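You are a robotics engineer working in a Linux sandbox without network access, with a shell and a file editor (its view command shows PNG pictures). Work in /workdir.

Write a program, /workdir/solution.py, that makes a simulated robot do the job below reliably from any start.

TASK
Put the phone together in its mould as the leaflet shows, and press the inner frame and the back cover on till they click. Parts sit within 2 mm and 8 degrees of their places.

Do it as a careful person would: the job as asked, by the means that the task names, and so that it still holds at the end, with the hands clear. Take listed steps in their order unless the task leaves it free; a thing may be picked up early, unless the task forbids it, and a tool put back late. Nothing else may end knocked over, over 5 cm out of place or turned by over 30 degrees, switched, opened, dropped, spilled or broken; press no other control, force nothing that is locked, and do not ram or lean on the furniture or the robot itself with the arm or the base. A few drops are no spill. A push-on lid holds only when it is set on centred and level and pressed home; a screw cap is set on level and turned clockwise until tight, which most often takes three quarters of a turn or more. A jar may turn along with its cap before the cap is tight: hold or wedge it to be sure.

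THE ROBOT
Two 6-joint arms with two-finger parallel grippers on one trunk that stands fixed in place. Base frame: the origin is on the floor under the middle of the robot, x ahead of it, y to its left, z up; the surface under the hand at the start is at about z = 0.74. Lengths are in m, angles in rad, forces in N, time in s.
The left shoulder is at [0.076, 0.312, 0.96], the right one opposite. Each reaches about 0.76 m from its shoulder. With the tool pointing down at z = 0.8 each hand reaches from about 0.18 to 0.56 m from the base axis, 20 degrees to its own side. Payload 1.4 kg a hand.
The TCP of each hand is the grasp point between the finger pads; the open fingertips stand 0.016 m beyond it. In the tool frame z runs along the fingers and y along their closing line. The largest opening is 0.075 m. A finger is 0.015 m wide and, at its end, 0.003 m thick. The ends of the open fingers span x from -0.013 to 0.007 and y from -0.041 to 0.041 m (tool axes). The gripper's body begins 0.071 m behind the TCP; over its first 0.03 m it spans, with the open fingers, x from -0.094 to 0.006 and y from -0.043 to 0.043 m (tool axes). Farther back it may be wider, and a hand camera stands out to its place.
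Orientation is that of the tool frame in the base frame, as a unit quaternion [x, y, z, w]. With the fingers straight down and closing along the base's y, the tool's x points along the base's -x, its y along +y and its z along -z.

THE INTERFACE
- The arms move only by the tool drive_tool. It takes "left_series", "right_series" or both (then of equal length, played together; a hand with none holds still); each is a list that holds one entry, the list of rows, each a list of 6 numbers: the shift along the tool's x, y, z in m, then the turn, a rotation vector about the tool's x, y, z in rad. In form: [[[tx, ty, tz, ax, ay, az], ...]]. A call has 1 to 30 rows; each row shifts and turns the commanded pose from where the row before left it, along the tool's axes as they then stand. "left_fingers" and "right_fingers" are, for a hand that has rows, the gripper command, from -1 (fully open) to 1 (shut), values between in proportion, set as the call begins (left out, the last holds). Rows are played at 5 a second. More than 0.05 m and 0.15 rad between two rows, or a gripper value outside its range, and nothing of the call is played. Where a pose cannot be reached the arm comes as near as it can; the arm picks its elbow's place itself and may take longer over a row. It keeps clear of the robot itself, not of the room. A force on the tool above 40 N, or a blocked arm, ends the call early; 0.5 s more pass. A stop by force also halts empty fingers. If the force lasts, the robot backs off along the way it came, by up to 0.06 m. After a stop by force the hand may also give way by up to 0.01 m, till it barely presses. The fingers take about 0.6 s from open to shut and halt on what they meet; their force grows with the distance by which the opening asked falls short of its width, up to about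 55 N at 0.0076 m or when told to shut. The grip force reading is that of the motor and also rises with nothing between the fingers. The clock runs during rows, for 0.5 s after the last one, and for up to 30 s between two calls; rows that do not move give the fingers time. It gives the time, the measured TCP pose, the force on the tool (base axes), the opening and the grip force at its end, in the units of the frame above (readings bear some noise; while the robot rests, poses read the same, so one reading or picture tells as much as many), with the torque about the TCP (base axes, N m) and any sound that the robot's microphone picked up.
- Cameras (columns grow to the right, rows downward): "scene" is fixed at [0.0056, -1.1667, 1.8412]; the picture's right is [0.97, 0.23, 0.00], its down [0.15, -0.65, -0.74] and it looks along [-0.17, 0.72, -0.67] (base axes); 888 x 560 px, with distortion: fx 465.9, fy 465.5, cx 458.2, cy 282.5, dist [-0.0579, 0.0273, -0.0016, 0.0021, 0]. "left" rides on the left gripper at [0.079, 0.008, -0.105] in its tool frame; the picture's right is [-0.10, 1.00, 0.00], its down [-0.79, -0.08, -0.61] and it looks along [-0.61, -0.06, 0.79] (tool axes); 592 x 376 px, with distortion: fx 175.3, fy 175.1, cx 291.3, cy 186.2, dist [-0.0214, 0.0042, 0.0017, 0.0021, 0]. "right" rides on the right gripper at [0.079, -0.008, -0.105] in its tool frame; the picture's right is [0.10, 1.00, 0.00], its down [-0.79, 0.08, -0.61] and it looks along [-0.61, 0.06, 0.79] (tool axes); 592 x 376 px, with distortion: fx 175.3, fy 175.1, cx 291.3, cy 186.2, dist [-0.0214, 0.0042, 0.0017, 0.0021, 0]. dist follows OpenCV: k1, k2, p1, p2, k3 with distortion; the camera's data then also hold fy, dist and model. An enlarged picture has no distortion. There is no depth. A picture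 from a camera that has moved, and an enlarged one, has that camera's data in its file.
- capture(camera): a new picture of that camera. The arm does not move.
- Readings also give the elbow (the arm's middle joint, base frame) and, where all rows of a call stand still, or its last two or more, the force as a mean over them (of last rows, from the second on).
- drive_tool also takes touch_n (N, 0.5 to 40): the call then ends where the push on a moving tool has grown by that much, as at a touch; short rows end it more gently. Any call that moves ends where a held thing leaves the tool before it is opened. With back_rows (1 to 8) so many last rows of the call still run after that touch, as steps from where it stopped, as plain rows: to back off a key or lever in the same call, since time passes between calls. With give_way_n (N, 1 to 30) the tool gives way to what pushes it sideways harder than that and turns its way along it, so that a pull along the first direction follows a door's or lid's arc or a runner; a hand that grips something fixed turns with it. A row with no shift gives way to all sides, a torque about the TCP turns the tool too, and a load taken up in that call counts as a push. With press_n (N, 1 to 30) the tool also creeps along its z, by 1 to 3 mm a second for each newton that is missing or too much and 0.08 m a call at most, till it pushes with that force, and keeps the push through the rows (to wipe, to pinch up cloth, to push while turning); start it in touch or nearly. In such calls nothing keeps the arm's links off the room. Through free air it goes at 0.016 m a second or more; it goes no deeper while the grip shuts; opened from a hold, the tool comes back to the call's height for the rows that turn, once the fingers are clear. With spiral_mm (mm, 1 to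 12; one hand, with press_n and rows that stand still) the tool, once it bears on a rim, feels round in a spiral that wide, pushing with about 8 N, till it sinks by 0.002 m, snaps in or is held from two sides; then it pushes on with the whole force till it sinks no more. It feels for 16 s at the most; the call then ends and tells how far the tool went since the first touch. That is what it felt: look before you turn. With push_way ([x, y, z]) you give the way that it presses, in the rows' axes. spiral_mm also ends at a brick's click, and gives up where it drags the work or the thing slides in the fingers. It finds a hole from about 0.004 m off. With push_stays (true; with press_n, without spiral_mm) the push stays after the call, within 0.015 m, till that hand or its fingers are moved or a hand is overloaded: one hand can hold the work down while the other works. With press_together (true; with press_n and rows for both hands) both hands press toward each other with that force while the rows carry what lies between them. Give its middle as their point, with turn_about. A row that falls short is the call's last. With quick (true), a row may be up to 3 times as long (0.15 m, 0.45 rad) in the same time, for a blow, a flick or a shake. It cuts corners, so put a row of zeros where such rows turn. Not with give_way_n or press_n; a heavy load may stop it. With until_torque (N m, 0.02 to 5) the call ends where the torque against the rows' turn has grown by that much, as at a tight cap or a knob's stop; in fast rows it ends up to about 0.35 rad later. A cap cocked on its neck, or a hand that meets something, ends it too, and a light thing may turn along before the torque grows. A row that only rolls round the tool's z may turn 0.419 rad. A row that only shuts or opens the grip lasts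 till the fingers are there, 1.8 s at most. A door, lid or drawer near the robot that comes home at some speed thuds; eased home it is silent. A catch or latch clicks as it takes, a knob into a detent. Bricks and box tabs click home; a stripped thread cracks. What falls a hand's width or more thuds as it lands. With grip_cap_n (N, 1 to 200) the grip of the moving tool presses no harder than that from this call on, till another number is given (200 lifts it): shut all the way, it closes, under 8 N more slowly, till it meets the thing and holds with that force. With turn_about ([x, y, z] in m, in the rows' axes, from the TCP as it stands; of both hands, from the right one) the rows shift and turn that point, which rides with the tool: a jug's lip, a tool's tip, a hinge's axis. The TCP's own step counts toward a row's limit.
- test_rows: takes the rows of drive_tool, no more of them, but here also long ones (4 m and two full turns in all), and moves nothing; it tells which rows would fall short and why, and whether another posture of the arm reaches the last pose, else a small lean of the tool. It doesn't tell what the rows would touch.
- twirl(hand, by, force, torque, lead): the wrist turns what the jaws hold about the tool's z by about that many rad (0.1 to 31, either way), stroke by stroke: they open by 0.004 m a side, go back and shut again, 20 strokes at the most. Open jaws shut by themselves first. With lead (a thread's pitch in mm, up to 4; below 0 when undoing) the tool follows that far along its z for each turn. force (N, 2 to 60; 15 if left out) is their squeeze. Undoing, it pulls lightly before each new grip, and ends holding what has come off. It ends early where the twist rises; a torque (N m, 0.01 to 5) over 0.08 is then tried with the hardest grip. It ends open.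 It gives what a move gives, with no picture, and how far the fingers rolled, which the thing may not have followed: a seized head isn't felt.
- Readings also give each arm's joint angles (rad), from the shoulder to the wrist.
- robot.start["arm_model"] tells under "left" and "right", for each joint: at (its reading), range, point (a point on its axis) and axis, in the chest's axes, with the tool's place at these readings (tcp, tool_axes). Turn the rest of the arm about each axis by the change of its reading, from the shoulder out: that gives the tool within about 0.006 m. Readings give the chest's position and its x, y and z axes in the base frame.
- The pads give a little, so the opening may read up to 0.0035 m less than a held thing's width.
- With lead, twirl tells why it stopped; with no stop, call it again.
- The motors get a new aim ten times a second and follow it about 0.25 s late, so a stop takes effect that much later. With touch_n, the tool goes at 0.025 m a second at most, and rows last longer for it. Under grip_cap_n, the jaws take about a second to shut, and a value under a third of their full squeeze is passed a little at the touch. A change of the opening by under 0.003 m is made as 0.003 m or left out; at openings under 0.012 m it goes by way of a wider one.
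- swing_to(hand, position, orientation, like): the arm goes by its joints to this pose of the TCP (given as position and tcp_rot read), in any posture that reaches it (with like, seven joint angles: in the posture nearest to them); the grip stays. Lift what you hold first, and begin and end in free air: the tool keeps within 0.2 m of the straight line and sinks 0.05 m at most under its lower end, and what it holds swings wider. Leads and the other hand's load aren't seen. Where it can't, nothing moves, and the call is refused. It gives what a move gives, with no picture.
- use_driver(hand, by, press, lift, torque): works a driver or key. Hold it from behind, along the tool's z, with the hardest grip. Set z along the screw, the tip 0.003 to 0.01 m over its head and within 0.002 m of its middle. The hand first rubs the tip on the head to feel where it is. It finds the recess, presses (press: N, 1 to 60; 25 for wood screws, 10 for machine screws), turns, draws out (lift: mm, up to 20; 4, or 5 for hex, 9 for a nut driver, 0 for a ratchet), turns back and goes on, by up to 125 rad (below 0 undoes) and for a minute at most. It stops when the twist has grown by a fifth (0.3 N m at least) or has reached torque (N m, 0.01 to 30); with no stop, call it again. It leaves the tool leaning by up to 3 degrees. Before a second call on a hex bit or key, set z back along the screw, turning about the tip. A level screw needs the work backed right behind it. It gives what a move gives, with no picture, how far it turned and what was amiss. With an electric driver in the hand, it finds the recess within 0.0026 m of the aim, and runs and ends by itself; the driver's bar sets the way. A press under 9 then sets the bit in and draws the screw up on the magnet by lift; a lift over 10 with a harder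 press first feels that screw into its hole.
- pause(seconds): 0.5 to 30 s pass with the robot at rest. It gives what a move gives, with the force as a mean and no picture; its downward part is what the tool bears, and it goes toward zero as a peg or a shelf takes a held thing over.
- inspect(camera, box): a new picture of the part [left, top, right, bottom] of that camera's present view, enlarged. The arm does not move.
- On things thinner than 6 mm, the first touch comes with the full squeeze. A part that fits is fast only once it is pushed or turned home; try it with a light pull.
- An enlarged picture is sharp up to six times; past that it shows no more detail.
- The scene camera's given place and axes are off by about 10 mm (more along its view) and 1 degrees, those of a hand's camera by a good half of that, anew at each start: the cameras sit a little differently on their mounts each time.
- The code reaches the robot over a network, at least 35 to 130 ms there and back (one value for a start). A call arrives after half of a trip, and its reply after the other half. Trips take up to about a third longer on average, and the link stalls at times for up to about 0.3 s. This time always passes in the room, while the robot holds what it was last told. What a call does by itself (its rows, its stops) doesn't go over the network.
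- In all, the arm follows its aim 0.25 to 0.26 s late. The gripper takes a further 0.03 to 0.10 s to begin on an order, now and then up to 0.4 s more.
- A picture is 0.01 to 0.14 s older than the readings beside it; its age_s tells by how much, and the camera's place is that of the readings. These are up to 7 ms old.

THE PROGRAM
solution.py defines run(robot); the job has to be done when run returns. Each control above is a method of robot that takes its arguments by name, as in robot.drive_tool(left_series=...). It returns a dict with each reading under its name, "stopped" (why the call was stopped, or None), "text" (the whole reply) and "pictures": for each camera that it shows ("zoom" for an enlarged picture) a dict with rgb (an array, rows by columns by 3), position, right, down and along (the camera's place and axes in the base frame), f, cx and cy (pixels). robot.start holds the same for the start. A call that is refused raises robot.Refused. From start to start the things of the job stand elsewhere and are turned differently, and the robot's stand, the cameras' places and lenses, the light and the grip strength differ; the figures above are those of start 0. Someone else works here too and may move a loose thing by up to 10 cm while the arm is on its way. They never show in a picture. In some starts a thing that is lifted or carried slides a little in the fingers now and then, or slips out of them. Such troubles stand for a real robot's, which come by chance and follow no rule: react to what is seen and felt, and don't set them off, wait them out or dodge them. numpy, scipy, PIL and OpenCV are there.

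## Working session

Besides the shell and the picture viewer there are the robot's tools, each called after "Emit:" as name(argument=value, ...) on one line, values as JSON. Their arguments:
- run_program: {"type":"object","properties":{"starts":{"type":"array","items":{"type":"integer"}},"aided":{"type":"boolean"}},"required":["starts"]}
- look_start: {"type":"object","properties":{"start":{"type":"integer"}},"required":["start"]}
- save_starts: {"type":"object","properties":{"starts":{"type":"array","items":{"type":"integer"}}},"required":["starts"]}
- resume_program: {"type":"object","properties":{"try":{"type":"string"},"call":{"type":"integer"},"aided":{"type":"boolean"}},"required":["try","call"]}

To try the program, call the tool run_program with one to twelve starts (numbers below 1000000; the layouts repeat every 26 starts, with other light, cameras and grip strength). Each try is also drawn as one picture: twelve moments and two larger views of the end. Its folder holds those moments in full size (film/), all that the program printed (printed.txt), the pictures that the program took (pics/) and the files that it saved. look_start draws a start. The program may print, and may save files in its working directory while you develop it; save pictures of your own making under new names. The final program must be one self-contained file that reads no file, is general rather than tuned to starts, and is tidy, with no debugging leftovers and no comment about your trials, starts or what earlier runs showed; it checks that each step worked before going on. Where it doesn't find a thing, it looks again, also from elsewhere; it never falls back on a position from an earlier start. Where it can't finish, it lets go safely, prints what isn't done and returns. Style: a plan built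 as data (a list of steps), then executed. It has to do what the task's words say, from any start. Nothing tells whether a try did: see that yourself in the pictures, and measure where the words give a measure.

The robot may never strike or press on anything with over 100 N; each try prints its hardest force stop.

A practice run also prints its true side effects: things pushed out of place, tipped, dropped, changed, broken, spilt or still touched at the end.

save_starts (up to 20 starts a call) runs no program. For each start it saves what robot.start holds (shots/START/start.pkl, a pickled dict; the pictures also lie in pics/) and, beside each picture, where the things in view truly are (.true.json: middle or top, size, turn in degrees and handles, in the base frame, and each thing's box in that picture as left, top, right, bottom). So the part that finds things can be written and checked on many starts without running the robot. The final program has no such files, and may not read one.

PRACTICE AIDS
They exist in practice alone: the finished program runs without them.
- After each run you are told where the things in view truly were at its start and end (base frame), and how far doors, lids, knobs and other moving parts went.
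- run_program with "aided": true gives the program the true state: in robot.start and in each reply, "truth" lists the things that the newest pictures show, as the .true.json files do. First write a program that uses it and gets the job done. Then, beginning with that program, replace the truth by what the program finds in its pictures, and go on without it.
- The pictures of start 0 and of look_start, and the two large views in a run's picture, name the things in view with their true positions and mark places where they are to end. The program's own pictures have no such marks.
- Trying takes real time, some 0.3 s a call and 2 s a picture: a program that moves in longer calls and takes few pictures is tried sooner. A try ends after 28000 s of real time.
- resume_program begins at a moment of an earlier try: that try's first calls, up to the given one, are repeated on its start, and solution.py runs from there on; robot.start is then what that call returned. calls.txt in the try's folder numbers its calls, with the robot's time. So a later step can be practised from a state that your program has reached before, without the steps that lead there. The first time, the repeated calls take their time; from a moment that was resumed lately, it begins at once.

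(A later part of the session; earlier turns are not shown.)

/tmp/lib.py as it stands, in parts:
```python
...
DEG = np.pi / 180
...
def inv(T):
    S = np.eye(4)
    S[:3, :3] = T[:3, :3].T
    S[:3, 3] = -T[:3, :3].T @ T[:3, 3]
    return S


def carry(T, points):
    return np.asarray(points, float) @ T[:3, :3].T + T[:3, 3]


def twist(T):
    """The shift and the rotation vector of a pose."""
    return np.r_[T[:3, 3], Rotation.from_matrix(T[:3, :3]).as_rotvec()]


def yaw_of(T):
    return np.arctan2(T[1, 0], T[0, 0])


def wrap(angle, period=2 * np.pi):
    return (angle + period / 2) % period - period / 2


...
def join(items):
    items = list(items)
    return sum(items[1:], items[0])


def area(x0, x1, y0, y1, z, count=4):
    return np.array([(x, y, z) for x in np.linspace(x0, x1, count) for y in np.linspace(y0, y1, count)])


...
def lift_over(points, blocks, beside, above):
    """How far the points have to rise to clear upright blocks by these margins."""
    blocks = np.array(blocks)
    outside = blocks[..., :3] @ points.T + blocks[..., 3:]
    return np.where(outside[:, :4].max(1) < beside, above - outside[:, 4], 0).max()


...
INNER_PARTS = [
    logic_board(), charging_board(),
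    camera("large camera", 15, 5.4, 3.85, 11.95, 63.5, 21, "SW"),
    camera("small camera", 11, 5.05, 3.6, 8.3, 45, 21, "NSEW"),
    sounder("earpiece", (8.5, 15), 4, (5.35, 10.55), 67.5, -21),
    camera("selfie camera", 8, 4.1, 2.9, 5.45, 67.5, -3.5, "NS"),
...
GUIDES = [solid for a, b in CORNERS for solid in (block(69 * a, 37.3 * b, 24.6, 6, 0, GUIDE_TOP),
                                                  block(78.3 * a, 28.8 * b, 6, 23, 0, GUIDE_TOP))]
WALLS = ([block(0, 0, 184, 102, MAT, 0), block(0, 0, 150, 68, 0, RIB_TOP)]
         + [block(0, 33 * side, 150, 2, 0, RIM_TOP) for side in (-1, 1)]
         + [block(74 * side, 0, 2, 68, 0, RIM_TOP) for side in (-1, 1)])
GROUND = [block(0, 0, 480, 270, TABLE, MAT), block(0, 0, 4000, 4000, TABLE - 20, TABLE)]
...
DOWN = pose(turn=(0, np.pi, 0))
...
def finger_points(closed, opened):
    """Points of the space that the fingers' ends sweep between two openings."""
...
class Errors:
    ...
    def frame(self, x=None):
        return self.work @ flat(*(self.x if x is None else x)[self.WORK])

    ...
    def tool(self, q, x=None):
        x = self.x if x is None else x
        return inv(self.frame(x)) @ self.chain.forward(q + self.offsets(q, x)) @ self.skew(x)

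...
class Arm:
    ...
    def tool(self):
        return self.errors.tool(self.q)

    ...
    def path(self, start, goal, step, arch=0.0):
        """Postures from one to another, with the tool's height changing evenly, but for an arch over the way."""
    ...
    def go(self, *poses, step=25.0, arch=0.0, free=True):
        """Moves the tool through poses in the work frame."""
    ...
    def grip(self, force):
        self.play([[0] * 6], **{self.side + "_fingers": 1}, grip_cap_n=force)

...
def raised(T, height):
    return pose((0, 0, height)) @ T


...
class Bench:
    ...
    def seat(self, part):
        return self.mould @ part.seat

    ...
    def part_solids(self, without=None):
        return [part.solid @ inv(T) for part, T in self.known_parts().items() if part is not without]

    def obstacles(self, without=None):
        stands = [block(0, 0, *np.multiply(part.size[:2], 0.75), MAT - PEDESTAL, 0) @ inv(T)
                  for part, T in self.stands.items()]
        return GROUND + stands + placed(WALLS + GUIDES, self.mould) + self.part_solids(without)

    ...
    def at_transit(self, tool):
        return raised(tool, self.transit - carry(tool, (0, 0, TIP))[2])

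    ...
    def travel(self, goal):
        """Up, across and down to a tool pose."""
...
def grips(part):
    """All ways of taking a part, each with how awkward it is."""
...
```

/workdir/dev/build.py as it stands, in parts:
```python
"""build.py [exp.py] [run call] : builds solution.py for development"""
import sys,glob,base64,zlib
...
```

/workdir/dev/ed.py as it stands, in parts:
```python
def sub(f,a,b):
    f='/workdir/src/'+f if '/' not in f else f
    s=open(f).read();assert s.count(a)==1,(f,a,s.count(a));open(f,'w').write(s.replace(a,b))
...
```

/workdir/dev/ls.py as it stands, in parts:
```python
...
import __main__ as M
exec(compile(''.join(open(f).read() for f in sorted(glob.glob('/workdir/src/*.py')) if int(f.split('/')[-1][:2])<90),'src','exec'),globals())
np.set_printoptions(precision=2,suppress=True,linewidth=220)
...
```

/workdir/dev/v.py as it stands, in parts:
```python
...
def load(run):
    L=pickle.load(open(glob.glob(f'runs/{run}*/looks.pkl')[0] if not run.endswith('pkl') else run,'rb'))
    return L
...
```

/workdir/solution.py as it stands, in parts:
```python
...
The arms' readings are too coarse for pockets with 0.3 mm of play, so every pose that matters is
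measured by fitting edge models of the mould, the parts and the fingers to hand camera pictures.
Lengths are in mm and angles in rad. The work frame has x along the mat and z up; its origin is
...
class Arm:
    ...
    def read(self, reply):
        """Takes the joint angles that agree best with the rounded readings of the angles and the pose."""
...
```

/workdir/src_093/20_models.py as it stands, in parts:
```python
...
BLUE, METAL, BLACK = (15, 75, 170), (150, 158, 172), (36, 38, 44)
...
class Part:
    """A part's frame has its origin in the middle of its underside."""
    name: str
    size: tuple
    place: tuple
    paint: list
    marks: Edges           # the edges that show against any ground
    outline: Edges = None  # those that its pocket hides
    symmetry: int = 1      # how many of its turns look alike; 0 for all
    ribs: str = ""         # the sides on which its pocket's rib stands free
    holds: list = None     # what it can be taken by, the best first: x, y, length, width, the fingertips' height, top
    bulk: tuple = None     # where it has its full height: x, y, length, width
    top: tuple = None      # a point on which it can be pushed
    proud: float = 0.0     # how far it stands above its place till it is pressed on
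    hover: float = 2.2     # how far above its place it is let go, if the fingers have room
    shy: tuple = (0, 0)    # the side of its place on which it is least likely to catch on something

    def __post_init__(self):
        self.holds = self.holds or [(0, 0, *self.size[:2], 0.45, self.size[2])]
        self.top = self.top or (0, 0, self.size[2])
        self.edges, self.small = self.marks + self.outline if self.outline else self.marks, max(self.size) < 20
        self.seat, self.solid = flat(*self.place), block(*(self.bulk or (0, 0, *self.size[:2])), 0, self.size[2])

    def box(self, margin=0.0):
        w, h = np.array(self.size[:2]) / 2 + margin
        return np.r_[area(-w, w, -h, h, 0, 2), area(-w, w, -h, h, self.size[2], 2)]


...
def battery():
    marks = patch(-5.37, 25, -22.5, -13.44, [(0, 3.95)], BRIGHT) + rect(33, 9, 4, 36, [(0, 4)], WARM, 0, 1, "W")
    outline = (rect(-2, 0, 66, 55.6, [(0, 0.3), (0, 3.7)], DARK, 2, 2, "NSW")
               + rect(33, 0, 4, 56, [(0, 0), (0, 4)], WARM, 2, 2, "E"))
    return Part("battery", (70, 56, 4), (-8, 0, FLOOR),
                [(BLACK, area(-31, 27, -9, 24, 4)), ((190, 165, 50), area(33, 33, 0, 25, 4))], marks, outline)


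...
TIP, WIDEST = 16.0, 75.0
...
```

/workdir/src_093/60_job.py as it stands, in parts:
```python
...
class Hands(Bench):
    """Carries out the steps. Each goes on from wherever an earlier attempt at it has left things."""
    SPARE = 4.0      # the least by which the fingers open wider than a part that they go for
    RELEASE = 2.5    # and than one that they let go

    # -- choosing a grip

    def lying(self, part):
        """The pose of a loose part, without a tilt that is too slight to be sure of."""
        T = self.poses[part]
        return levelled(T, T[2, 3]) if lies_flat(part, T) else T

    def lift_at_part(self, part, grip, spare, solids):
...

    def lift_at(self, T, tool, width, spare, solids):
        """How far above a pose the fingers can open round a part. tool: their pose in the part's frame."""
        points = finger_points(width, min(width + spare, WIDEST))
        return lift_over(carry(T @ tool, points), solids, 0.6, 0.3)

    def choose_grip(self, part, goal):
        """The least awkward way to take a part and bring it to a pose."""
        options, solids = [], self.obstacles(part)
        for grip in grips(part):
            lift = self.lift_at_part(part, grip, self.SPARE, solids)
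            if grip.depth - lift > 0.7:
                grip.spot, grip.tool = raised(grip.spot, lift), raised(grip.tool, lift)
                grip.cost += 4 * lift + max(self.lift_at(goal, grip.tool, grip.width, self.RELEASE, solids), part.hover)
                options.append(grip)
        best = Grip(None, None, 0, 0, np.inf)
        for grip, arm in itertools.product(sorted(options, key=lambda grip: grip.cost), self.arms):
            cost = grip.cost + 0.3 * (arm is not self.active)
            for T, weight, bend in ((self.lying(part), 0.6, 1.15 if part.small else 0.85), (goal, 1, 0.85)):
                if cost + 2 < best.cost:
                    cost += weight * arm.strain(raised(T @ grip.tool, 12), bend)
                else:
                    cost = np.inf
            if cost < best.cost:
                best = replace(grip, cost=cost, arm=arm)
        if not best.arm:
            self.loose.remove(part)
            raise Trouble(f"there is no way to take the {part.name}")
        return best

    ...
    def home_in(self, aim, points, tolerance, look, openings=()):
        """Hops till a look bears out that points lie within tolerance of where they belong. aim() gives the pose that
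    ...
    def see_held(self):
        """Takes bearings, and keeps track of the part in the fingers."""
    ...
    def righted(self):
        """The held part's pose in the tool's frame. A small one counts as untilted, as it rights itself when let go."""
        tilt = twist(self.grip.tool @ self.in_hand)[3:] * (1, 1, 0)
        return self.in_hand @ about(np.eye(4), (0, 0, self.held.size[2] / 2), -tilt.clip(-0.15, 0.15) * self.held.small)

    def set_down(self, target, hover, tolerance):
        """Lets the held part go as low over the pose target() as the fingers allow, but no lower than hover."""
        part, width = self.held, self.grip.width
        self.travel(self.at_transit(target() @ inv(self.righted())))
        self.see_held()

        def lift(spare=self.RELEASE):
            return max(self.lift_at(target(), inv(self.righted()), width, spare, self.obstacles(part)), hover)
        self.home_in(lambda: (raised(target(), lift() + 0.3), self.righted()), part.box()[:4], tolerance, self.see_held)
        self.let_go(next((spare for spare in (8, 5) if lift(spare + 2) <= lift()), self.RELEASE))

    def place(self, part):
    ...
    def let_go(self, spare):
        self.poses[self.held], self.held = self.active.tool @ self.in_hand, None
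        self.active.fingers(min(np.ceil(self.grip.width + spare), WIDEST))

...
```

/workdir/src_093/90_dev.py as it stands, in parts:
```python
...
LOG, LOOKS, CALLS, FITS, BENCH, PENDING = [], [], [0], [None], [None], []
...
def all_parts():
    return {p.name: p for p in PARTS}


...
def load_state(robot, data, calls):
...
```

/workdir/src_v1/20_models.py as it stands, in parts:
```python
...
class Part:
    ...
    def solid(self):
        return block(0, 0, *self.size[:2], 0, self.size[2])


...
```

```bash
cd /workdir && python3 - <<'EOF'
import pickle
L=pickle.load(open('runs/093_start408/looks.pkl','rb'))
p=L[35]['pictures'][1]; s=p['f']/175.3
box=[round(291.3-p['cx']/s),round(186.2-p['cy']/s)]; box+=[round(box[0]+592/s),round(box[1]+376/s)]
print(box)
t=open('exp/rel.txt').read().replace('SIDE','left')
t=t.replace('    VARIANT','''    ims = []
    def pic():
        ims.append(robot.inspect(camera=S, box=%s)["pictures"]["zoom"]["rgb"][..., ::-1])
        cv2.imwrite("seq.png", np.concatenate(ims, 1))
    VARIANT''' % box).replace('    last[0] = robot.pause(seconds=0.5)\n','    last[0] = robot.pause(seconds=0.5)\n')
open('exp/rel408.txt','w').write(t)
open('solution.py','w').write(t.replace('VARIANT','f(18); pic(); f(21.5); pic(); f(25); pic()'))
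EOF
cat solution.py
```

```text
[235, 136, 333, 199]
import numpy as np, cv2
def run(robot):
    last = [robot.start]
    S = "left"
    def f(w, rows=[[0] * 6], **k):
        if w is not None:
            k[S + "_fingers"] = 1 - 2 * w / 75
        r = robot.drive_tool(**{S + "_series": [rows]}, **k)
        print(w, rows[0], k, "%.1f s" % (r["time_s"] - last[0].get("time_s", 0)), "kick", (1000 * np.subtract(r[S + "_position"], last[0][S + "_position"])).round(1), "op %.1f" % (1000 * r[S + "_grip_width"]), r[S + "_gripper_force"])
        last[0] = r
    last[0] = robot.pause(seconds=0.5)
    tiny = [[0.0001, 0, 0, 0, 0, 0]]
    ims = []
    def pic():
        ims.append(robot.inspect(camera=S, box=[235, 136, 333, 199])["pictures"]["zoom"]["rgb"][..., ::-1])
        cv2.imwrite("seq.png", np.concatenate(ims, 1))
    f(18); pic(); f(21.5); pic(); f(25); pic()
```

Emit:
resume_program(try="093_start408", call=192)

```text
start 408: the program ran to its end; ended at 305 s after 7 calls; force stops 0; side effects: none; picture: runs/094_start408/film.png
truly, at the start (base frame, m): green logic board middle [0.438, -0.015, 0.752], turned -87.0 degrees; yellow charging board middle [0.438, 0.275, 0.752], turned -94.0 degrees; large rear camera middle [0.498, -0.005, 0.753], turned -84.0 degrees; small rear camera middle [0.498, -0.065, 0.753], turned -92.0 degrees; earpiece middle [0.413, -0.07, 0.752], turned -94.0 degrees; loudspeaker middle [0.438, 0.335, 0.752], turned -84.0 degrees; slim battery middle [0.601, 0.135, 0.752], turned -87.0 degrees; dark blue inner frame middle [0.598, 0.283, 0.752], turned -90.0 degrees; orange back cover middle [0.598, -0.013, 0.752], turned -90.0 degrees
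truly, at the end (base frame, m): green logic board middle [0.482, 0.09, 0.757], turned -90.0 degrees; yellow charging board middle [0.51, 0.194, 0.758], turned -90.0 degrees; large rear camera middle [0.506, 0.072, 0.761], turned -90.0 degrees; earpiece middle [0.413, -0.07, 0.752], turned -94.0 degrees; loudspeaker middle [0.438, 0.335, 0.752], turned -84.0 degrees; slim battery middle [0.601, 0.135, 0.752], turned -87.0 degrees; dark blue inner frame middle [0.598, 0.283, 0.752], turned -90.0 degrees; orange back cover middle [0.598, -0.013, 0.752], turned -90.0 degrees; stripped phone chassis middle [0.493, 0.135, 0.755], turned -90.0 degrees; aluminium phone mould middle [0.493, 0.135, 0.753], turned -90.0 degrees; blue parts mat middle [0.513, 0.135, 0.745], turned -90.0 degrees; phone leaflet middle [0.795, 0.129, 0.873], turned -89.0 degrees
18 [0, 0, 0, 0, 0, 0] {'left_fingers': 0.52} 1.3 s kick [-2.6  0.5 -0.3] op 17.5 0.1
21.5 [0, 0, 0, 0, 0, 0] {'left_fingers': 0.42666666666666664} 1.0 s kick [0.2 0.3 0. ] op 21.5 0.1
25 [0, 0, 0, 0, 0, 0] {'left_fingers': 0.33333333333333337} 1.4 s kick [0.4 0.2 0.2] op 24.5 0.0
```

View /workdir/runs/094_start408/seq.png

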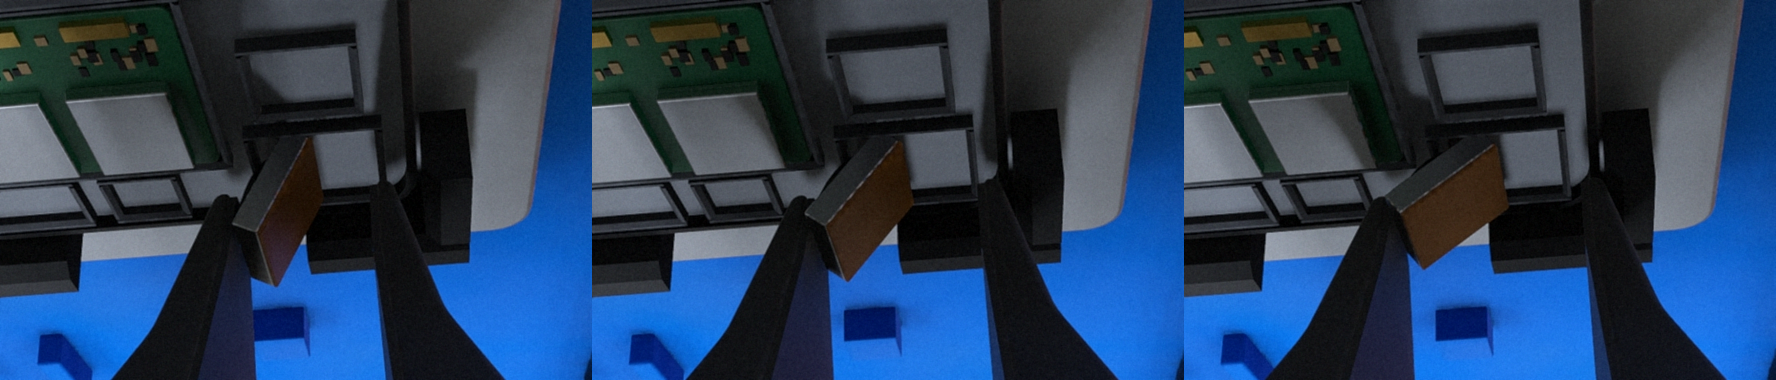

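```bash
cd /workdir && sed 's/VARIANT/f(22); pic(); f(25.5); pic(); f(29); pic()/' exp/rel408.txt > solution.py
```

```text
(no output)
```

Emit:
resume_program(try="093_start408", call=192)

```text
start 408: the program ran to its end; ended at 305 s after 7 calls; force stops 0; side effects: ph mould is still touched; picture: runs/095_start408/film.png
truly, at the start (base frame, m): green logic board middle [0.438, -0.015, 0.752], turned -87.0 degrees; yellow charging board middle [0.438, 0.275, 0.752], turned -94.0 degrees; large rear camera middle [0.498, -0.005, 0.753], turned -84.0 degrees; small rear camera middle [0.498, -0.065, 0.753], turned -92.0 degrees; earpiece middle [0.413, -0.07, 0.752], turned -94.0 degrees; loudspeaker middle [0.438, 0.335, 0.752], turned -84.0 degrees; slim battery middle [0.601, 0.135, 0.752], turned -87.0 degrees; dark blue inner frame middle [0.598, 0.283, 0.752], turned -90.0 degrees; orange back cover middle [0.598, -0.013, 0.752], turned -90.0 degrees
truly, at the end (base frame, m): green logic board middle [0.482, 0.09, 0.757], turned -90.0 degrees; yellow charging board middle [0.51, 0.194, 0.758], turned -90.0 degrees; large rear camera middle [0.514, 0.072, 0.758], turned -90.0 degrees; small rear camera middle [0.498, -0.065, 0.753], turned -92.0 degrees; earpiece middle [0.413, -0.07, 0.752], turned -94.0 degrees; loudspeaker middle [0.438, 0.335, 0.752], turned -84.0 degrees; slim battery middle [0.601, 0.135, 0.752], turned -87.0 degrees; dark blue inner frame middle [0.598, 0.283, 0.752], turned -90.0 degrees; orange back cover middle [0.598, -0.013, 0.752], turned -90.0 degrees; stripped phone chassis middle [0.493, 0.135, 0.755], turned -90.0 degrees; aluminium phone mould middle [0.493, 0.135, 0.753],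 turned -90.0 degrees; blue parts mat middle [0.513, 0.135, 0.745], turned -90.0 degrees; phone leaflet middle [0.795, 0.129, 0.873], turned -89.0 degrees
22 [0, 0, 0, 0, 0, 0] {'left_fingers': 0.41333333333333333} 1.3 s kick [-2.5  0.4 -0.4] op 21.5 0.0
25.5 [0, 0, 0, 0, 0, 0] {'left_fingers': 0.31999999999999995} 1.4 s kick [0.1 0.4 0. ] op 25.5 0.1
29 [0, 0, 0, 0, 0, 0] {'left_fingers': 0.22666666666666668} 1.3 s kick [-1.9  0.5  0. ] op 29.5 0.1
```

```bash
cd /workdir && sed 's/VARIANT/f(25); pic(); f(28.5); pic(); f(32); pic()/' exp/rel408.txt > solution.py
```

```text
(no output)
```

Emit:
resume_program(try="093_start408", call=192)

```text
start 408: the program ran to its end; ended at 304 s after 7 calls; force stops 0; side effects: ph mould is still touched; picture: runs/096_start408/film.png
truly, at the start (base frame, m): green logic board middle [0.438, -0.015, 0.752], turned -87.0 degrees; yellow charging board middle [0.438, 0.275, 0.752], turned -94.0 degrees; large rear camera middle [0.498, -0.005, 0.753], turned -84.0 degrees; small rear camera middle [0.498, -0.065, 0.753], turned -92.0 degrees; earpiece middle [0.413, -0.07, 0.752], turned -94.0 degrees; loudspeaker middle [0.438, 0.335, 0.752], turned -84.0 degrees; slim battery middle [0.601, 0.135, 0.752], turned -87.0 degrees; dark blue inner frame middle [0.598, 0.283, 0.752], turned -90.0 degrees; orange back cover middle [0.598, -0.013, 0.752], turned -90.0 degrees
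truly, at the end (base frame, m): green logic board middle [0.483, 0.09, 0.757], turned -90.0 degrees; yellow charging board middle [0.51, 0.194, 0.758], turned -90.0 degrees; large rear camera middle [0.515, 0.072, 0.758], turned -90.0 degrees; small rear camera middle [0.498, -0.065, 0.753], turned -92.0 degrees; earpiece middle [0.413, -0.07, 0.752], turned -94.0 degrees; loudspeaker middle [0.438, 0.335, 0.752], turned -84.0 degrees; slim battery middle [0.601, 0.135, 0.752], turned -87.0 degrees; dark blue inner frame middle [0.598, 0.283, 0.752], turned -90.0 degrees; orange back cover middle [0.598, -0.013, 0.752], turned -90.0 degrees; stripped phone chassis middle [0.493, 0.135, 0.755], turned -90.0 degrees; aluminium phone mould middle [0.493, 0.135, 0.753], turned -90.0 degrees; blue parts mat middle [0.513, 0.135, 0.745], turned -90.0 degrees; phone leaflet middle [0.795, 0.129, 0.873], turned -89.0 degrees
25 [0, 0, 0, 0, 0, 0] {'left_fingers': 0.33333333333333337} 1.0 s kick [-2.6  0.4 -0.4] op 24.5 0.0
28.5 [0, 0, 0, 0, 0, 0] {'left_fingers': 0.24} 1.4 s kick [-1.2  0.6 -0.1] op 28.5 0.1
32 [0, 0, 0, 0, 0, 0] {'left_fingers': 0.1466666666666666} 0.8 s kick [-1.2 -0.2  0.4] op 32.5 0.0
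```

```bash
cd /workdir && sed 's/VARIANT/f(13, grip_cap_n=200); pic(); f(17); pic(); f(20.5); pic()/' exp/rel408.txt > solution.py
```

```text
(no output)
```

Emit:
resume_program(try="093_start408", call=192)

```text
start 408: the program ran to its end; ended at 304 s after 7 calls; force stops 0; side effects: none; picture: runs/097_start408/film.png
truly, at the start (base frame, m): green logic board middle [0.438, -0.015, 0.752], turned -87.0 degrees; yellow charging board middle [0.438, 0.275, 0.752], turned -94.0 degrees; large rear camera middle [0.498, -0.005, 0.753], turned -84.0 degrees; small rear camera middle [0.498, -0.065, 0.753], turned -92.0 degrees; earpiece middle [0.413, -0.07, 0.752], turned -94.0 degrees; loudspeaker middle [0.438, 0.335, 0.752], turned -84.0 degrees; slim battery middle [0.601, 0.135, 0.752], turned -87.0 degrees; dark blue inner frame middle [0.598, 0.283, 0.752], turned -90.0 degrees; orange back cover middle [0.598, -0.013, 0.752], turned -90.0 degrees
truly, at the end (base frame, m): green logic board middle [0.482, 0.09, 0.757], turned -90.0 degrees; yellow charging board middle [0.51, 0.194, 0.758], turned -90.0 degrees; large rear camera middle [0.508, 0.072, 0.763], turned -90.0 degrees; small rear camera middle [0.498, -0.065, 0.753], turned -92.0 degrees; earpiece middle [0.413, -0.07, 0.752], turned -94.0 degrees; loudspeaker middle [0.438, 0.335, 0.752], turned -84.0 degrees; slim battery middle [0.601, 0.135, 0.752], turned -87.0 degrees; dark blue inner frame middle [0.598, 0.283, 0.752], turned -90.0 degrees; orange back cover middle [0.598, -0.013, 0.752], turned -90.0 degrees; stripped phone chassis middle [0.493, 0.135, 0.755], turned -90.0 degrees; aluminium phone mould middle [0.493, 0.135, 0.753],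 turned -90.0 degrees; blue parts mat middle [0.513, 0.135, 0.745], turned -90.0 degrees; phone leaflet middle [0.795, 0.129, 0.873], turned -89.0 degrees
13 [0, 0, 0, 0, 0, 0] {'grip_cap_n': 200, 'left_fingers': 0.6533333333333333} 0.8 s kick [0. 0. 0.] op 14.5 6.9
17 [0, 0, 0, 0, 0, 0] {'left_fingers': 0.5466666666666666} 1.4 s kick [-2.1  1.  -0.3] op 17.5 0.1
20.5 [0, 0, 0, 0, 0, 0] {'left_fingers': 0.45333333333333337} 0.9 s kick [0.1 0.2 0. ] op 20.5 0.1
```

```bash
cd /workdir && python3 -c "
import cv2,glob,numpy as np
cv2.imwrite('pics/a.png',np.concatenate([cv2.imread(f) for f in sorted(glob.glob('runs/09[5-7]*/seq.png'))],0))"
```

```text
(no output)
```

View /workdir/pics/a.png

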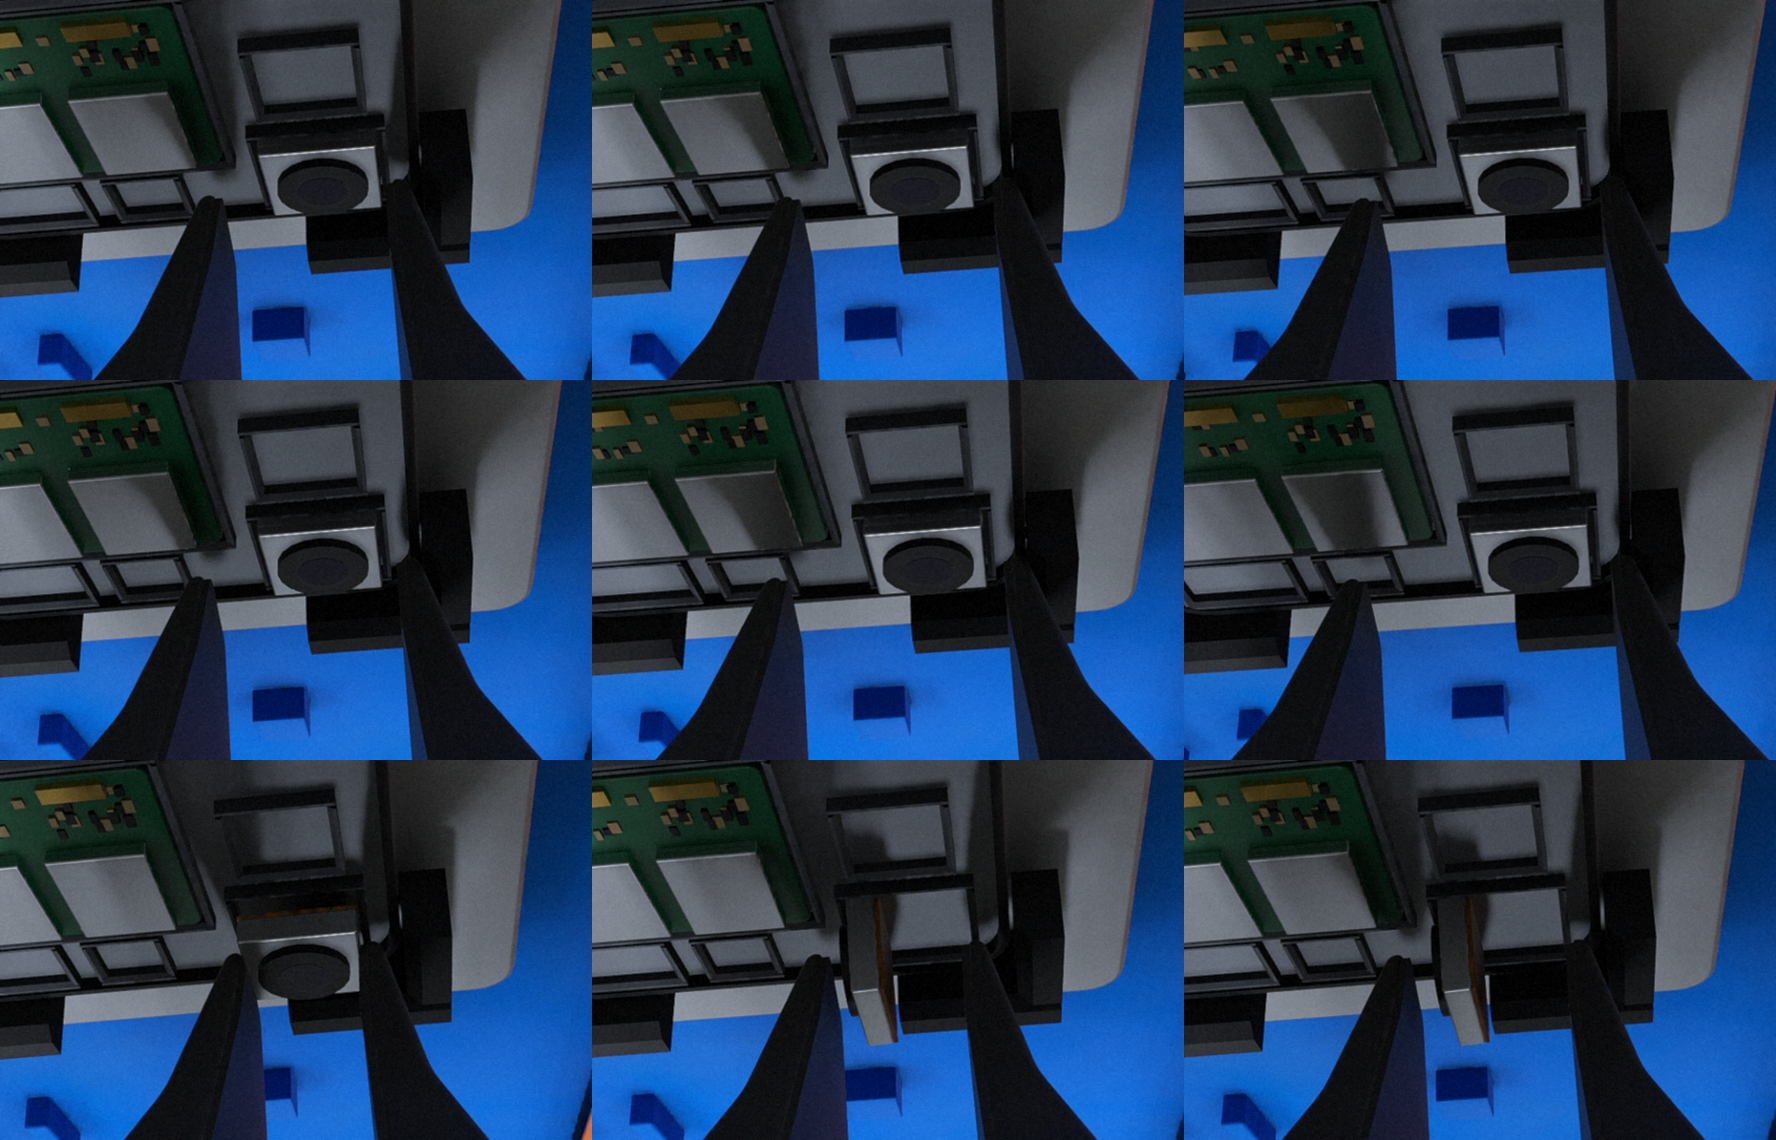

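```bash
cd /workdir && cat > /tmp/k2.py <<'EOF'
import glob,re,numpy as np,collections
D=collections.defaultdict(list)
for r in sorted(glob.glob('/workdir/runs/0[6-9]*/log.txt')):
    if not any(x in r for x in ('/080','/087','/090','/093')): continue
    L=open(r).read().split('\n')
    for i,l in enumerate(L):
        if l.startswith('PICK'): q=int(round(float(l.split('spot [')[1].split(']')[0].split()[-1])/90))%2
        if l.startswith('  RELEASE'):
            k=next((x for x in L[i+1:i+4] if 'kick' in x),None)
            if not k: continue
            k=np.array([float(v) for v in re.findall(r'-?\d+\.\d*',k.split('kick')[1])])
            z=float(l.split('[')[1].split()[2]); sp=float(l.split('spare ')[1].split()[0])
            nxt=next((x for x in L[i+1:] if re.match('STATE|  COAX|TROUBLE',x)),'')
            D[l[10:l.index(' [')],q].append((np.linalg.norm(k[:2]),z,sp,not nxt.startswith('STATE')))
for n,v in sorted(D.items()):
    v=np.array(v); big=v[:,0]>1.2
    print(n,len(v),'kick',np.percentile(v[:,0],[50,90,100]).round(1),'z',np.percentile(v[:,1],[10,50,90]).round(1),'spare',dict(collections.Counter(v[:,2].tolist())),'bad big %d/%d small %d/%d'%(v[big,3].sum(),big.sum(),v[~big,3].sum(),(~big).sum()))
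EOF
python3 /tmp/k2.py
cat > /tmp/l.py <<'EOF'
import sys; sys.path.insert(0,'/tmp')
from lib import *
for k,p in enumerate(INNER_PARTS):
    parts=[q.solid@inv(q.seat) for q in INNER_PARTS[:k]]+[GROUND[0]]
    fixed=WALLS+GUIDES
    for quarter in range(2):
      out=[]
      for pitch in (0,24):
        for qq in (quarter,quarter+2):
          gs=[g for g in grips(p) if abs(wrap(yaw_of(g.spot)-qq*np.pi/2))<.01 and abs(-twist(inv(g.spot)@g.tool@DOWN)[4]/DEG-pitch)<1]
          if not gs: continue
          f=lambda g,s,so:lift_over(carry(p.seat@g.tool,finger_points(g.width,min(g.width+s,75))),so,.6,.3)
          g=min(gs,key=lambda g:g.cost+max(f(g,2.5,fixed+parts),p.hover))
          out.append('p%d: %.1f|'%(pitch,f(g,2.5,fixed+parts))+' '.join('%.1f'%f(g,s,parts) for s in (5,7,8,10)))
      print(p.name,quarter,'   '.join(out))
EOF
python3 /tmp/l.py
```

```text
('back cover', 0) 26 kick [0.4 0.8 3.4] z [4.5 5.5 6.4] spare {8.0: 24, 2.5: 2} bad big 0/1 small 2/25
('back cover', 1) 18 kick [0.3 1.3 1.7] z [5.  6.1 6.6] spare {8.0: 18} bad big 0/4 small 5/14
('battery', 0) 12 kick [0.3 0.7 1.3] z [2.1 2.8 3.3] spare {2.0: 3, 3.0: 3, 2.5: 4, 8.0: 2} bad big 0/1 small 1/11
('battery', 1) 33 kick [0.3 0.6 1. ] z [2.1 2.6 3.6] spare {8.0: 13, 3.0: 7, 2.5: 12, 4.0: 1} bad big 0/0 small 3/33
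('charging board', 0) 2 kick [0.7 0.8 0.8] z [3.3 4.6 5.8] spare {8.0: 1, 3.0: 1} bad big 0/0 small 0/2
('charging board', 1) 46 kick [0.3 1.7 2.8] z [3.7 4.9 6.5] spare {8.0: 32, 2.0: 2, 5.0: 4, 3.0: 1, 2.5: 7} bad big 4/8 small 5/38
('earpiece', 0) 46 kick [0.8 2.2 2.9] z [3.1 4.1 9.5] spare {2.0: 9, 8.0: 9, 3.0: 9, 4.0: 1, 2.5: 18} bad big 2/20 small 1/26
('inner frame', 0) 34 kick [0.4 1.  1.7] z [ 9.   9.8 10.5] spare {8.0: 33, 2.5: 1} bad big 0/3 small 3/31
('inner frame', 1) 10 kick [0.8 1.1 1.1] z [ 8.9  9.5 10.3] spare {8.0: 10} bad big 0/0 small 0/10
('large camera', 0) 47 kick [1.2 1.9 2.8] z [2.2 3.5 4.6] spare {2.0: 11, 3.0: 12, 2.5: 24} bad big 1/25 small 2/22
('logic board', 0) 9 kick [0.6 1.  1.2] z [ 2.5  4.2 10.2] spare {4.0: 1, 8.0: 3, 5.0: 2, 3.0: 1, 2.5: 2} bad big 0/1 small 0/8
('logic board', 1) 40 kick [0.4 1.2 1.6] z [3.5 4.4 5.8] spare {2.0: 10, 3.0: 8, 2.5: 21, 4.0: 1} bad big 0/5 small 0/35
('loudspeaker', 0) 44 kick [0.4 0.9 1.2] z [2.1 3.4 5.3] spare {8.0: 23, 2.0: 4, 3.0: 4, 5.0: 3, 2.5: 10} bad big 0/0 small 1/44
('motor', 0) 2 kick [0.9 0.9 0.9] z [3.9 4.8 5.7] spare {5.0: 2} bad big 0/0 small 0/2
('motor', 1) 42 kick [0.3 0.7 1. ] z [2.3 3.1 4.6] spare {8.0: 13, 2.0: 6, 3.0: 7, 2.5: 16} bad big 0/0 small 0/42
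('selfie camera', 0) 41 kick [0.3 1.1 1.6] z [2.9 4.  5.2] spare {2.0: 9, 3.0: 11, 2.5: 21} bad big 0/3 small 5/38
('selfie camera', 1) 3 kick [0.5 0.9 1. ] z [3.5 4.7 5.1] spare {2.0: 1, 3.0: 1, 2.5: 1} bad big 0/0 small 0/3
('small camera', 0) 26 kick [0.3 0.8 3.1] z [2.2 3.  3.9] spare {2.0: 7, 3.0: 6, 8.0: 1, 2.5: 12} bad big 0/1 small 2/25
('small camera', 1) 20 kick [0.4 1.2 1.3] z [2.4 3.  4.4] spare {2.0: 4, 3.0: 5, 2.5: 11} bad big 1/3 small 2/17
logic board 0 p0: 3.6|-10.9 -10.9 -10.9 -10.9   p0: 3.6|-10.9 -10.9 -10.9 -10.9   p24: 4.4|-10.1 -10.1 -10.1 -10.1   p24: 4.4|-10.1 -10.1 -10.1 -10.1
logic board 1 p0: 2.9|-10.9 -10.9 -10.9 -10.9   p0: 2.9|-10.9 -10.9 -10.9 -10.9   p24: 3.7|-10.1 -10.1 -10.1 -10.1   p24: 3.7|-10.1 -10.1 -10.1 -10.1
charging board 0 p0: 3.5|0.0 0.0 0.0 0.0   p0: 9.0|0.0 0.0 0.0 0.0   p24: 4.3|0.0 0.0 0.0 0.0   p24: 5.2|0.0 0.0 0.0 0.0
charging board 1 p0: 3.5|0.0 0.0 0.0 0.0   p0: 3.5|0.0 0.0 0.0 0.0   p24: 4.3|0.0 0.0 0.0 0.0   p24: 4.3|0.0 0.0 0.0 0.0
large camera 0 p0: 2.4|0.0 0.0 0.0 3.4   p0: 2.4|0.0 0.0 0.0 3.4   p24: 3.2|0.0 0.0 0.0 0.0   p24: 3.2|0.0 0.0 0.0 0.0
large camera 1 p0: 7.9|0.0 0.0 0.0 0.0   p0: 7.9|0.0 0.0 0.0 0.0   p24: 7.1|0.0 0.0 0.0 0.0   p24: 8.7|0.0 0.0 0.0 0.0
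small camera 0 p0: 1.8|0.4 0.4 0.4 0.4   p0: 1.8|0.0 0.0 0.0 0.0   p24: 2.6|0.1 0.1 0.1 0.1   p24: 2.6|0.0 0.0 0.0 0.0
small camera 1 p0: 1.8|5.4 5.4 5.4 5.4   p0: 1.8|5.4 5.4 5.4 5.4   p24: 2.6|6.2 6.2 6.2 6.2   p24: 2.6|6.2 6.2 6.2 6.2
earpiece 0 p0: 3.4|3.4 3.4 3.4 3.4   p0: 2.4|0.3 0.3 0.3 0.3   p24: 3.1|0.0 0.0 0.0 0.0   p24: 3.1|0.0 0.0 0.0 0.0
earpiece 1 p0: 7.9|3.4 3.4 3.4 3.4   p0: 7.9|3.4 3.4 3.4 3.4   p24: 8.6|4.1 4.1 4.1 4.1   p24: 7.1|4.1 4.1 4.1 4.1
selfie camera 0 p0: 2.8|2.9 4.4 4.4 4.4   p0: 2.9|2.9 4.4 4.4 4.4   p24: 2.9|3.8 5.1 5.1 5.1   p24: 2.9|3.8 5.1 5.1 5.1
selfie camera 1 p0: 2.9|3.9 3.9 3.9 3.9   p0: 2.9|3.9 3.9 3.9 3.9   p24: 3.6|4.6 4.6 4.6 4.6   p24: 3.6|4.6 4.6 4.6 4.6
motor 0 p0: 3.9|3.9 3.9 3.9 3.9   p0: 3.9|3.9 3.9 3.9 3.9   p24: 4.6|4.6 4.6 4.6 4.6   p24: 2.4|1.6 1.6 1.6 1.6
motor 1 p0: 1.7|0.8 0.8 0.8 0.8   p0: 1.7|0.0 0.0 0.0 0.0   p24: 2.4|0.0 0.0 0.0 0.0   p24: 2.4|0.0 0.0 0.0 0.0
loudspeaker 0 p0: 3.9|3.9 3.9 3.9 3.9   p0: 7.9|3.9 3.9 3.9 3.9   p24: 3.1|1.9 1.9 1.9 1.9   p24: 4.1|1.6 1.6 1.6 1.6
loudspeaker 1 p0: 7.9|0.0 0.0 0.0 0.0   p0: 7.9|0.0 0.0 0.0 0.0   p24: 8.6|0.0 0.0 0.0 0.0   p24: 5.6|0.0 0.0 0.0 0.0
battery 0 p0: 2.4|0.0 0.0 0.0 0.0   p0: 2.4|0.0 0.0 0.0 0.0   p24: 3.1|0.0 0.0 0.0 0.0   p24: 3.1|0.0 0.0 0.0 0.0
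battery 1 p0: 1.7|0.0 0.0 0.0 0.0   p0: 1.7|0.0 0.0 0.0 0.0   p24: 2.4|0.0 0.0 0.0 0.0   p24: 2.4|0.0 0.0 0.0 0.0
```

```bash
cd /workdir && python3 - <<'EOF'
import sys; sys.path.insert(0,'dev')
from ed import sub
sub('20_models.py','''    shy: tuple = (0, 0)    #''','''    spare: float = 7.0     # how much wider the fingers then open; they overshoot, and must not come back on it
    shy: tuple = (0, 0)    #''')
sub('20_models.py','''                [(BLACK, area(-31, 27, -9, 24, 4)), ((190, 165, 50), area(33, 33, 0, 25, 4))], marks, outline)''',
'''                [(BLACK, area(-31, 27, -9, 24, 4)), ((190, 165, 50), area(33, 33, 0, 25, 4))],
                marks, outline, spare=2.5)''')
sub('60_job.py','''    SPARE = 4.0      # the least by which the fingers open wider than a part that they go for
    RELEASE = 2.5    # and than one that they let go
''','''    SPARE = 4.0    # the least by which the fingers open wider than a part that they go for
''')
sub('60_job.py','''    def lift_at(self, T, tool, width, spare, solids):
        """How far above a pose the fingers can open round a part. tool: their pose in the part's frame."""
        points = finger_points(width, min(width + spare, WIDEST))
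        return lift_over(carry(T @ tool, points), solids, 0.6, 0.3)
''','''    def lift_at_goal(self, part, tool, width):
        """How far above a tool pose the fingers can let a part go. They keep clear of the other parts all the way,
        but may come up against the mould once the part is free."""
        return max(lift_over(carry(tool, finger_points(width, min(width + spare, WIDEST))), solids, 0.6, 0.3)
                   for spare, solids in ((2.5, self.obstacles(part)), (part.spare, GROUND + self.part_solids(part))))
''')
sub('60_job.py','max(self.lift_at(goal, grip.tool, grip.width, self.RELEASE, solids), part.hover)','max(self.lift_at_goal(part, goal @ grip.tool, grip.width), part.hover)')
sub('60_job.py','''        part, width = self.held, self.grip.width
        self.travel(self.at_transit(target() @ inv(self.righted())))
        self.see_held()

        def lift(spare=self.RELEASE):
            return max(self.lift_at(target(), inv(self.righted()), width, spare, self.obstacles(part)), hover)
        self.home_in(lambda: (raised(target(), lift() + 0.3), self.righted()), part.box()[:4], tolerance, self.see_held)
        self.let_go(next((spare for spare in (8, 5) if lift(spare + 2) <= lift()), self.RELEASE))
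''','''        def aim():
            lift = self.lift_at_goal(self.held, target() @ inv(self.righted()), self.grip.width)
            return raised(target(), max(lift, hover) + 0.3), self.righted()
        self.travel(self.at_transit(target() @ inv(self.righted())))
        self.see_held()
        self.home_in(aim, self.held.box()[:4], tolerance, self.see_held)
        self.let_go(self.held.spare)
''')
EOF
cat src/[0-6]*.py > /tmp/lib.py; awk 'length>120' /tmp/lib.py; grep -n "lift_at\b\|RELEASE" /tmp/lib.py
cat > /tmp/t.py <<'EOF'
import sys,glob,time,pickle,zlib,base64,re
exec(''.join(open(f).read() for f in sorted(glob.glob('/workdir/src/*.py'))))
import os; os.chdir('/tmp')
for r in ('093_start390','093_start396','093_start402','093_start394'):
    L=open(f'/workdir/runs/{r}/log.txt').read().split('\n')
    for i,l in enumerate(L):
        if l.startswith('STATE') and L[i+1].startswith('PICK'):
            c=l.split()[-1]; part=all_parts()[l[6:-len(c)-1]]
            h=load_state(None,base64.b64encode(zlib.compress(open(f'/workdir/runs/{r}/state_{c}.pkl','rb').read())),0)
            g=h.choose_grip(part,h.seat(part))
            a,b=L[i+1].split(' elbows')[0],LOG[-1].split(' elbows')[0]
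            print(r[-3:],'same' if a==b else a+' -> '+b[b.index('spot')-6:], part.name,'lift %.1f'%h.lift_at_goal(part,h.seat(part)@g.tool,g.width), LOG[-1].split('cpu')[1][:5])
EOF
time python3 /tmp/t.py
```

```text
390 same logic board lift 3.2  1.16
390 same charging board lift 3.5  0.89
390 same large camera lift 2.9  1.26
390 PICK small camera right spot [0.00 0.00 -0.30 0.00 0.00 90.00] roll/pitch [ -0. -18.] -> right spot [0.00 0.00 -0.30 0.00 0.00 180.00] roll/pitch [  0. -18.] small camera lift 2.4  1.89
390 same earpiece lift 2.6  0.95
390 PICK selfie camera right spot [0.00 0.00 -0.55 0.00 0.00 180.00] roll/pitch [  0. -15.] -> right spot [0.00 0.00 -0.46 0.00 0.00 180.00] roll/pitch [  0. -12.] selfie camera lift 4.0  1.70
390 same motor lift 1.8  1.05
390 same loudspeaker lift 2.6  0.77
390 same battery lift 2.3  7.13
390 same inner frame lift 0.5  3.19
390 same back cover lift 4.9  7.47
396 same logic board lift 3.5  1.92
396 same charging board lift 3.8  1.04
396 same large camera lift 3.4  2.97
396 PICK small camera right spot [0.00 0.00 -0.67 0.00 0.00 90.00] roll/pitch [  0. -30.] -> right spot [0.00 0.00 -0.85 0.00 0.00 180.00] roll/pitch [  0. -36.] small camera lift 2.9  3.36
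396 same earpiece lift 3.0  1.25
396 same selfie camera lift 4.5  2.66
396 same motor lift 2.0  1.37
396 same loudspeaker lift 2.6  0.82
396 same battery lift 2.6  13.3
396 same inner frame lift 2.5  11.0
396 same back cover lift 0.0  10.9
402 same logic board lift 2.9  0.95
402 same charging board lift 3.5  0.80
402 same large camera lift 2.9  1.11
402 same small camera lift 2.7  2.26
402 same earpiece lift 3.2  1.08
402 PICK selfie camera left spot [0.00 0.00 -0.75 0.00 0.00 0.00] roll/pitch [  0. -21.] ->  left spot [-1.60 0.00 -0.75 0.00 0.00 0.00] roll/pitch [  0. -21.] selfie camera lift 3.7  2.26
402 same motor lift 1.7  0.81
402 same loudspeaker lift 2.6  0.81
402 same battery lift 2.4  3.88
402 same inner frame lift 0.5  2.32
402 same back cover lift 2.9  6.03
394 same logic board lift 2.9  0.80
394 same charging board lift 3.6  0.91
394 same large camera lift 2.4  0.85
394 same small camera lift 1.8  0.80
394 same earpiece lift 2.4  0.81
394 PICK selfie camera right spot [0.00 0.00 -0.15 0.00 0.00 0.00] roll/pitch [ 0. -3.] -> right spot [0.00 0.00 -0.05 0.00 0.00 90.00] roll/pitch [ 0. -0.] selfie camera lift 3.9  0.83
394 same motor lift 2.0  0.96
394 same loudspeaker lift 2.6  0.74
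394 same battery lift 2.7  4.73
394 same inner frame lift 1.0  5.37
394 same back cover lift 2.3  2.48
real	2m0.557s
user	2m0.625s
sys	0m0.036s
```

```bash
cd /workdir && ls src && cat src/[0-6]*.py > solution.py && python3 -m py_compile solution.py && wc solution.py && awk 'length>120' solution.py | wc -l && diff <(cat src_093/[0-6]*.py) solution.py
```

```text
00_head.py
10_edges.py
20_models.py
30_kin.py
40_arm.py
50_bench.py
60_job.py
90_dev.py
 1804 11028 87856 solution.py
0
464a465
>     spare: float = 7.0     # how much wider the fingers then open; they overshoot, and must not come back on it
521c522,523
<                 [(BLACK, area(-31, 27, -9, 24, 4)), ((190, 165, 50), area(33, 33, 0, 25, 4))], marks, outline)
---
>                 [(BLACK, area(-31, 27, -9, 24, 4)), ((190, 165, 50), area(33, 33, 0, 25, 4))],
>                 marks, outline, spare=2.5)
1434,1435c1436
<     SPARE = 4.0      # the least by which the fingers open wider than a part that they go for
<     RELEASE = 2.5    # and than one that they let go
---
>     SPARE = 4.0    # the least by which the fingers open wider than a part that they go for
1448,1451c1449,1453
<     def lift_at(self, T, tool, width, spare, solids):
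<         """How far above a pose the fingers can open round a part. tool: their pose in the part's frame."""
<         points = finger_points(width, min(width + spare, WIDEST))
<         return lift_over(carry(T @ tool, points), solids, 0.6, 0.3)
---
>     def lift_at_goal(self, part, tool, width):
>         """How far above a tool pose the fingers can let a part go. They keep clear of the other parts all the way,
>         but may come up against the mould once the part is free."""
>         return max(lift_over(carry(tool, finger_points(width, min(width + spare, WIDEST))), solids, 0.6, 0.3)
>                    for spare, solids in ((2.5, self.obstacles(part)), (part.spare, GROUND + self.part_solids(part))))
1460c1462
<                 grip.cost += 4 * lift + max(self.lift_at(goal, grip.tool, grip.width, self.RELEASE, solids), part.hover)
---
>                 grip.cost += 4 * lift + max(self.lift_at_goal(part, goal @ grip.tool, grip.width), part.hover)
1577c1579,1581
<         part, width = self.held, self.grip.width
---
>         def aim():
>             lift = self.lift_at_goal(self.held, target() @ inv(self.righted()), self.grip.width)
>             return raised(target(), max(lift, hover) + 0.3), self.righted()
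1580,1584c1584,1585
< 
<         def lift(spare=self.RELEASE):
<             return max(self.lift_at(target(), inv(self.righted()), width, spare, self.obstacles(part)), hover)
<         self.home_in(lambda: (raised(target(), lift() + 0.3), self.righted()), part.box()[:4], tolerance, self.see_held)
<         self.let_go(next((spare for spare in (8, 5) if lift(spare + 2) <= lift()), self.RELEASE))
---
>         self.home_in(aim, self.held.box()[:4], tolerance, self.see_held)
>         self.let_go(self.held.spare)
```

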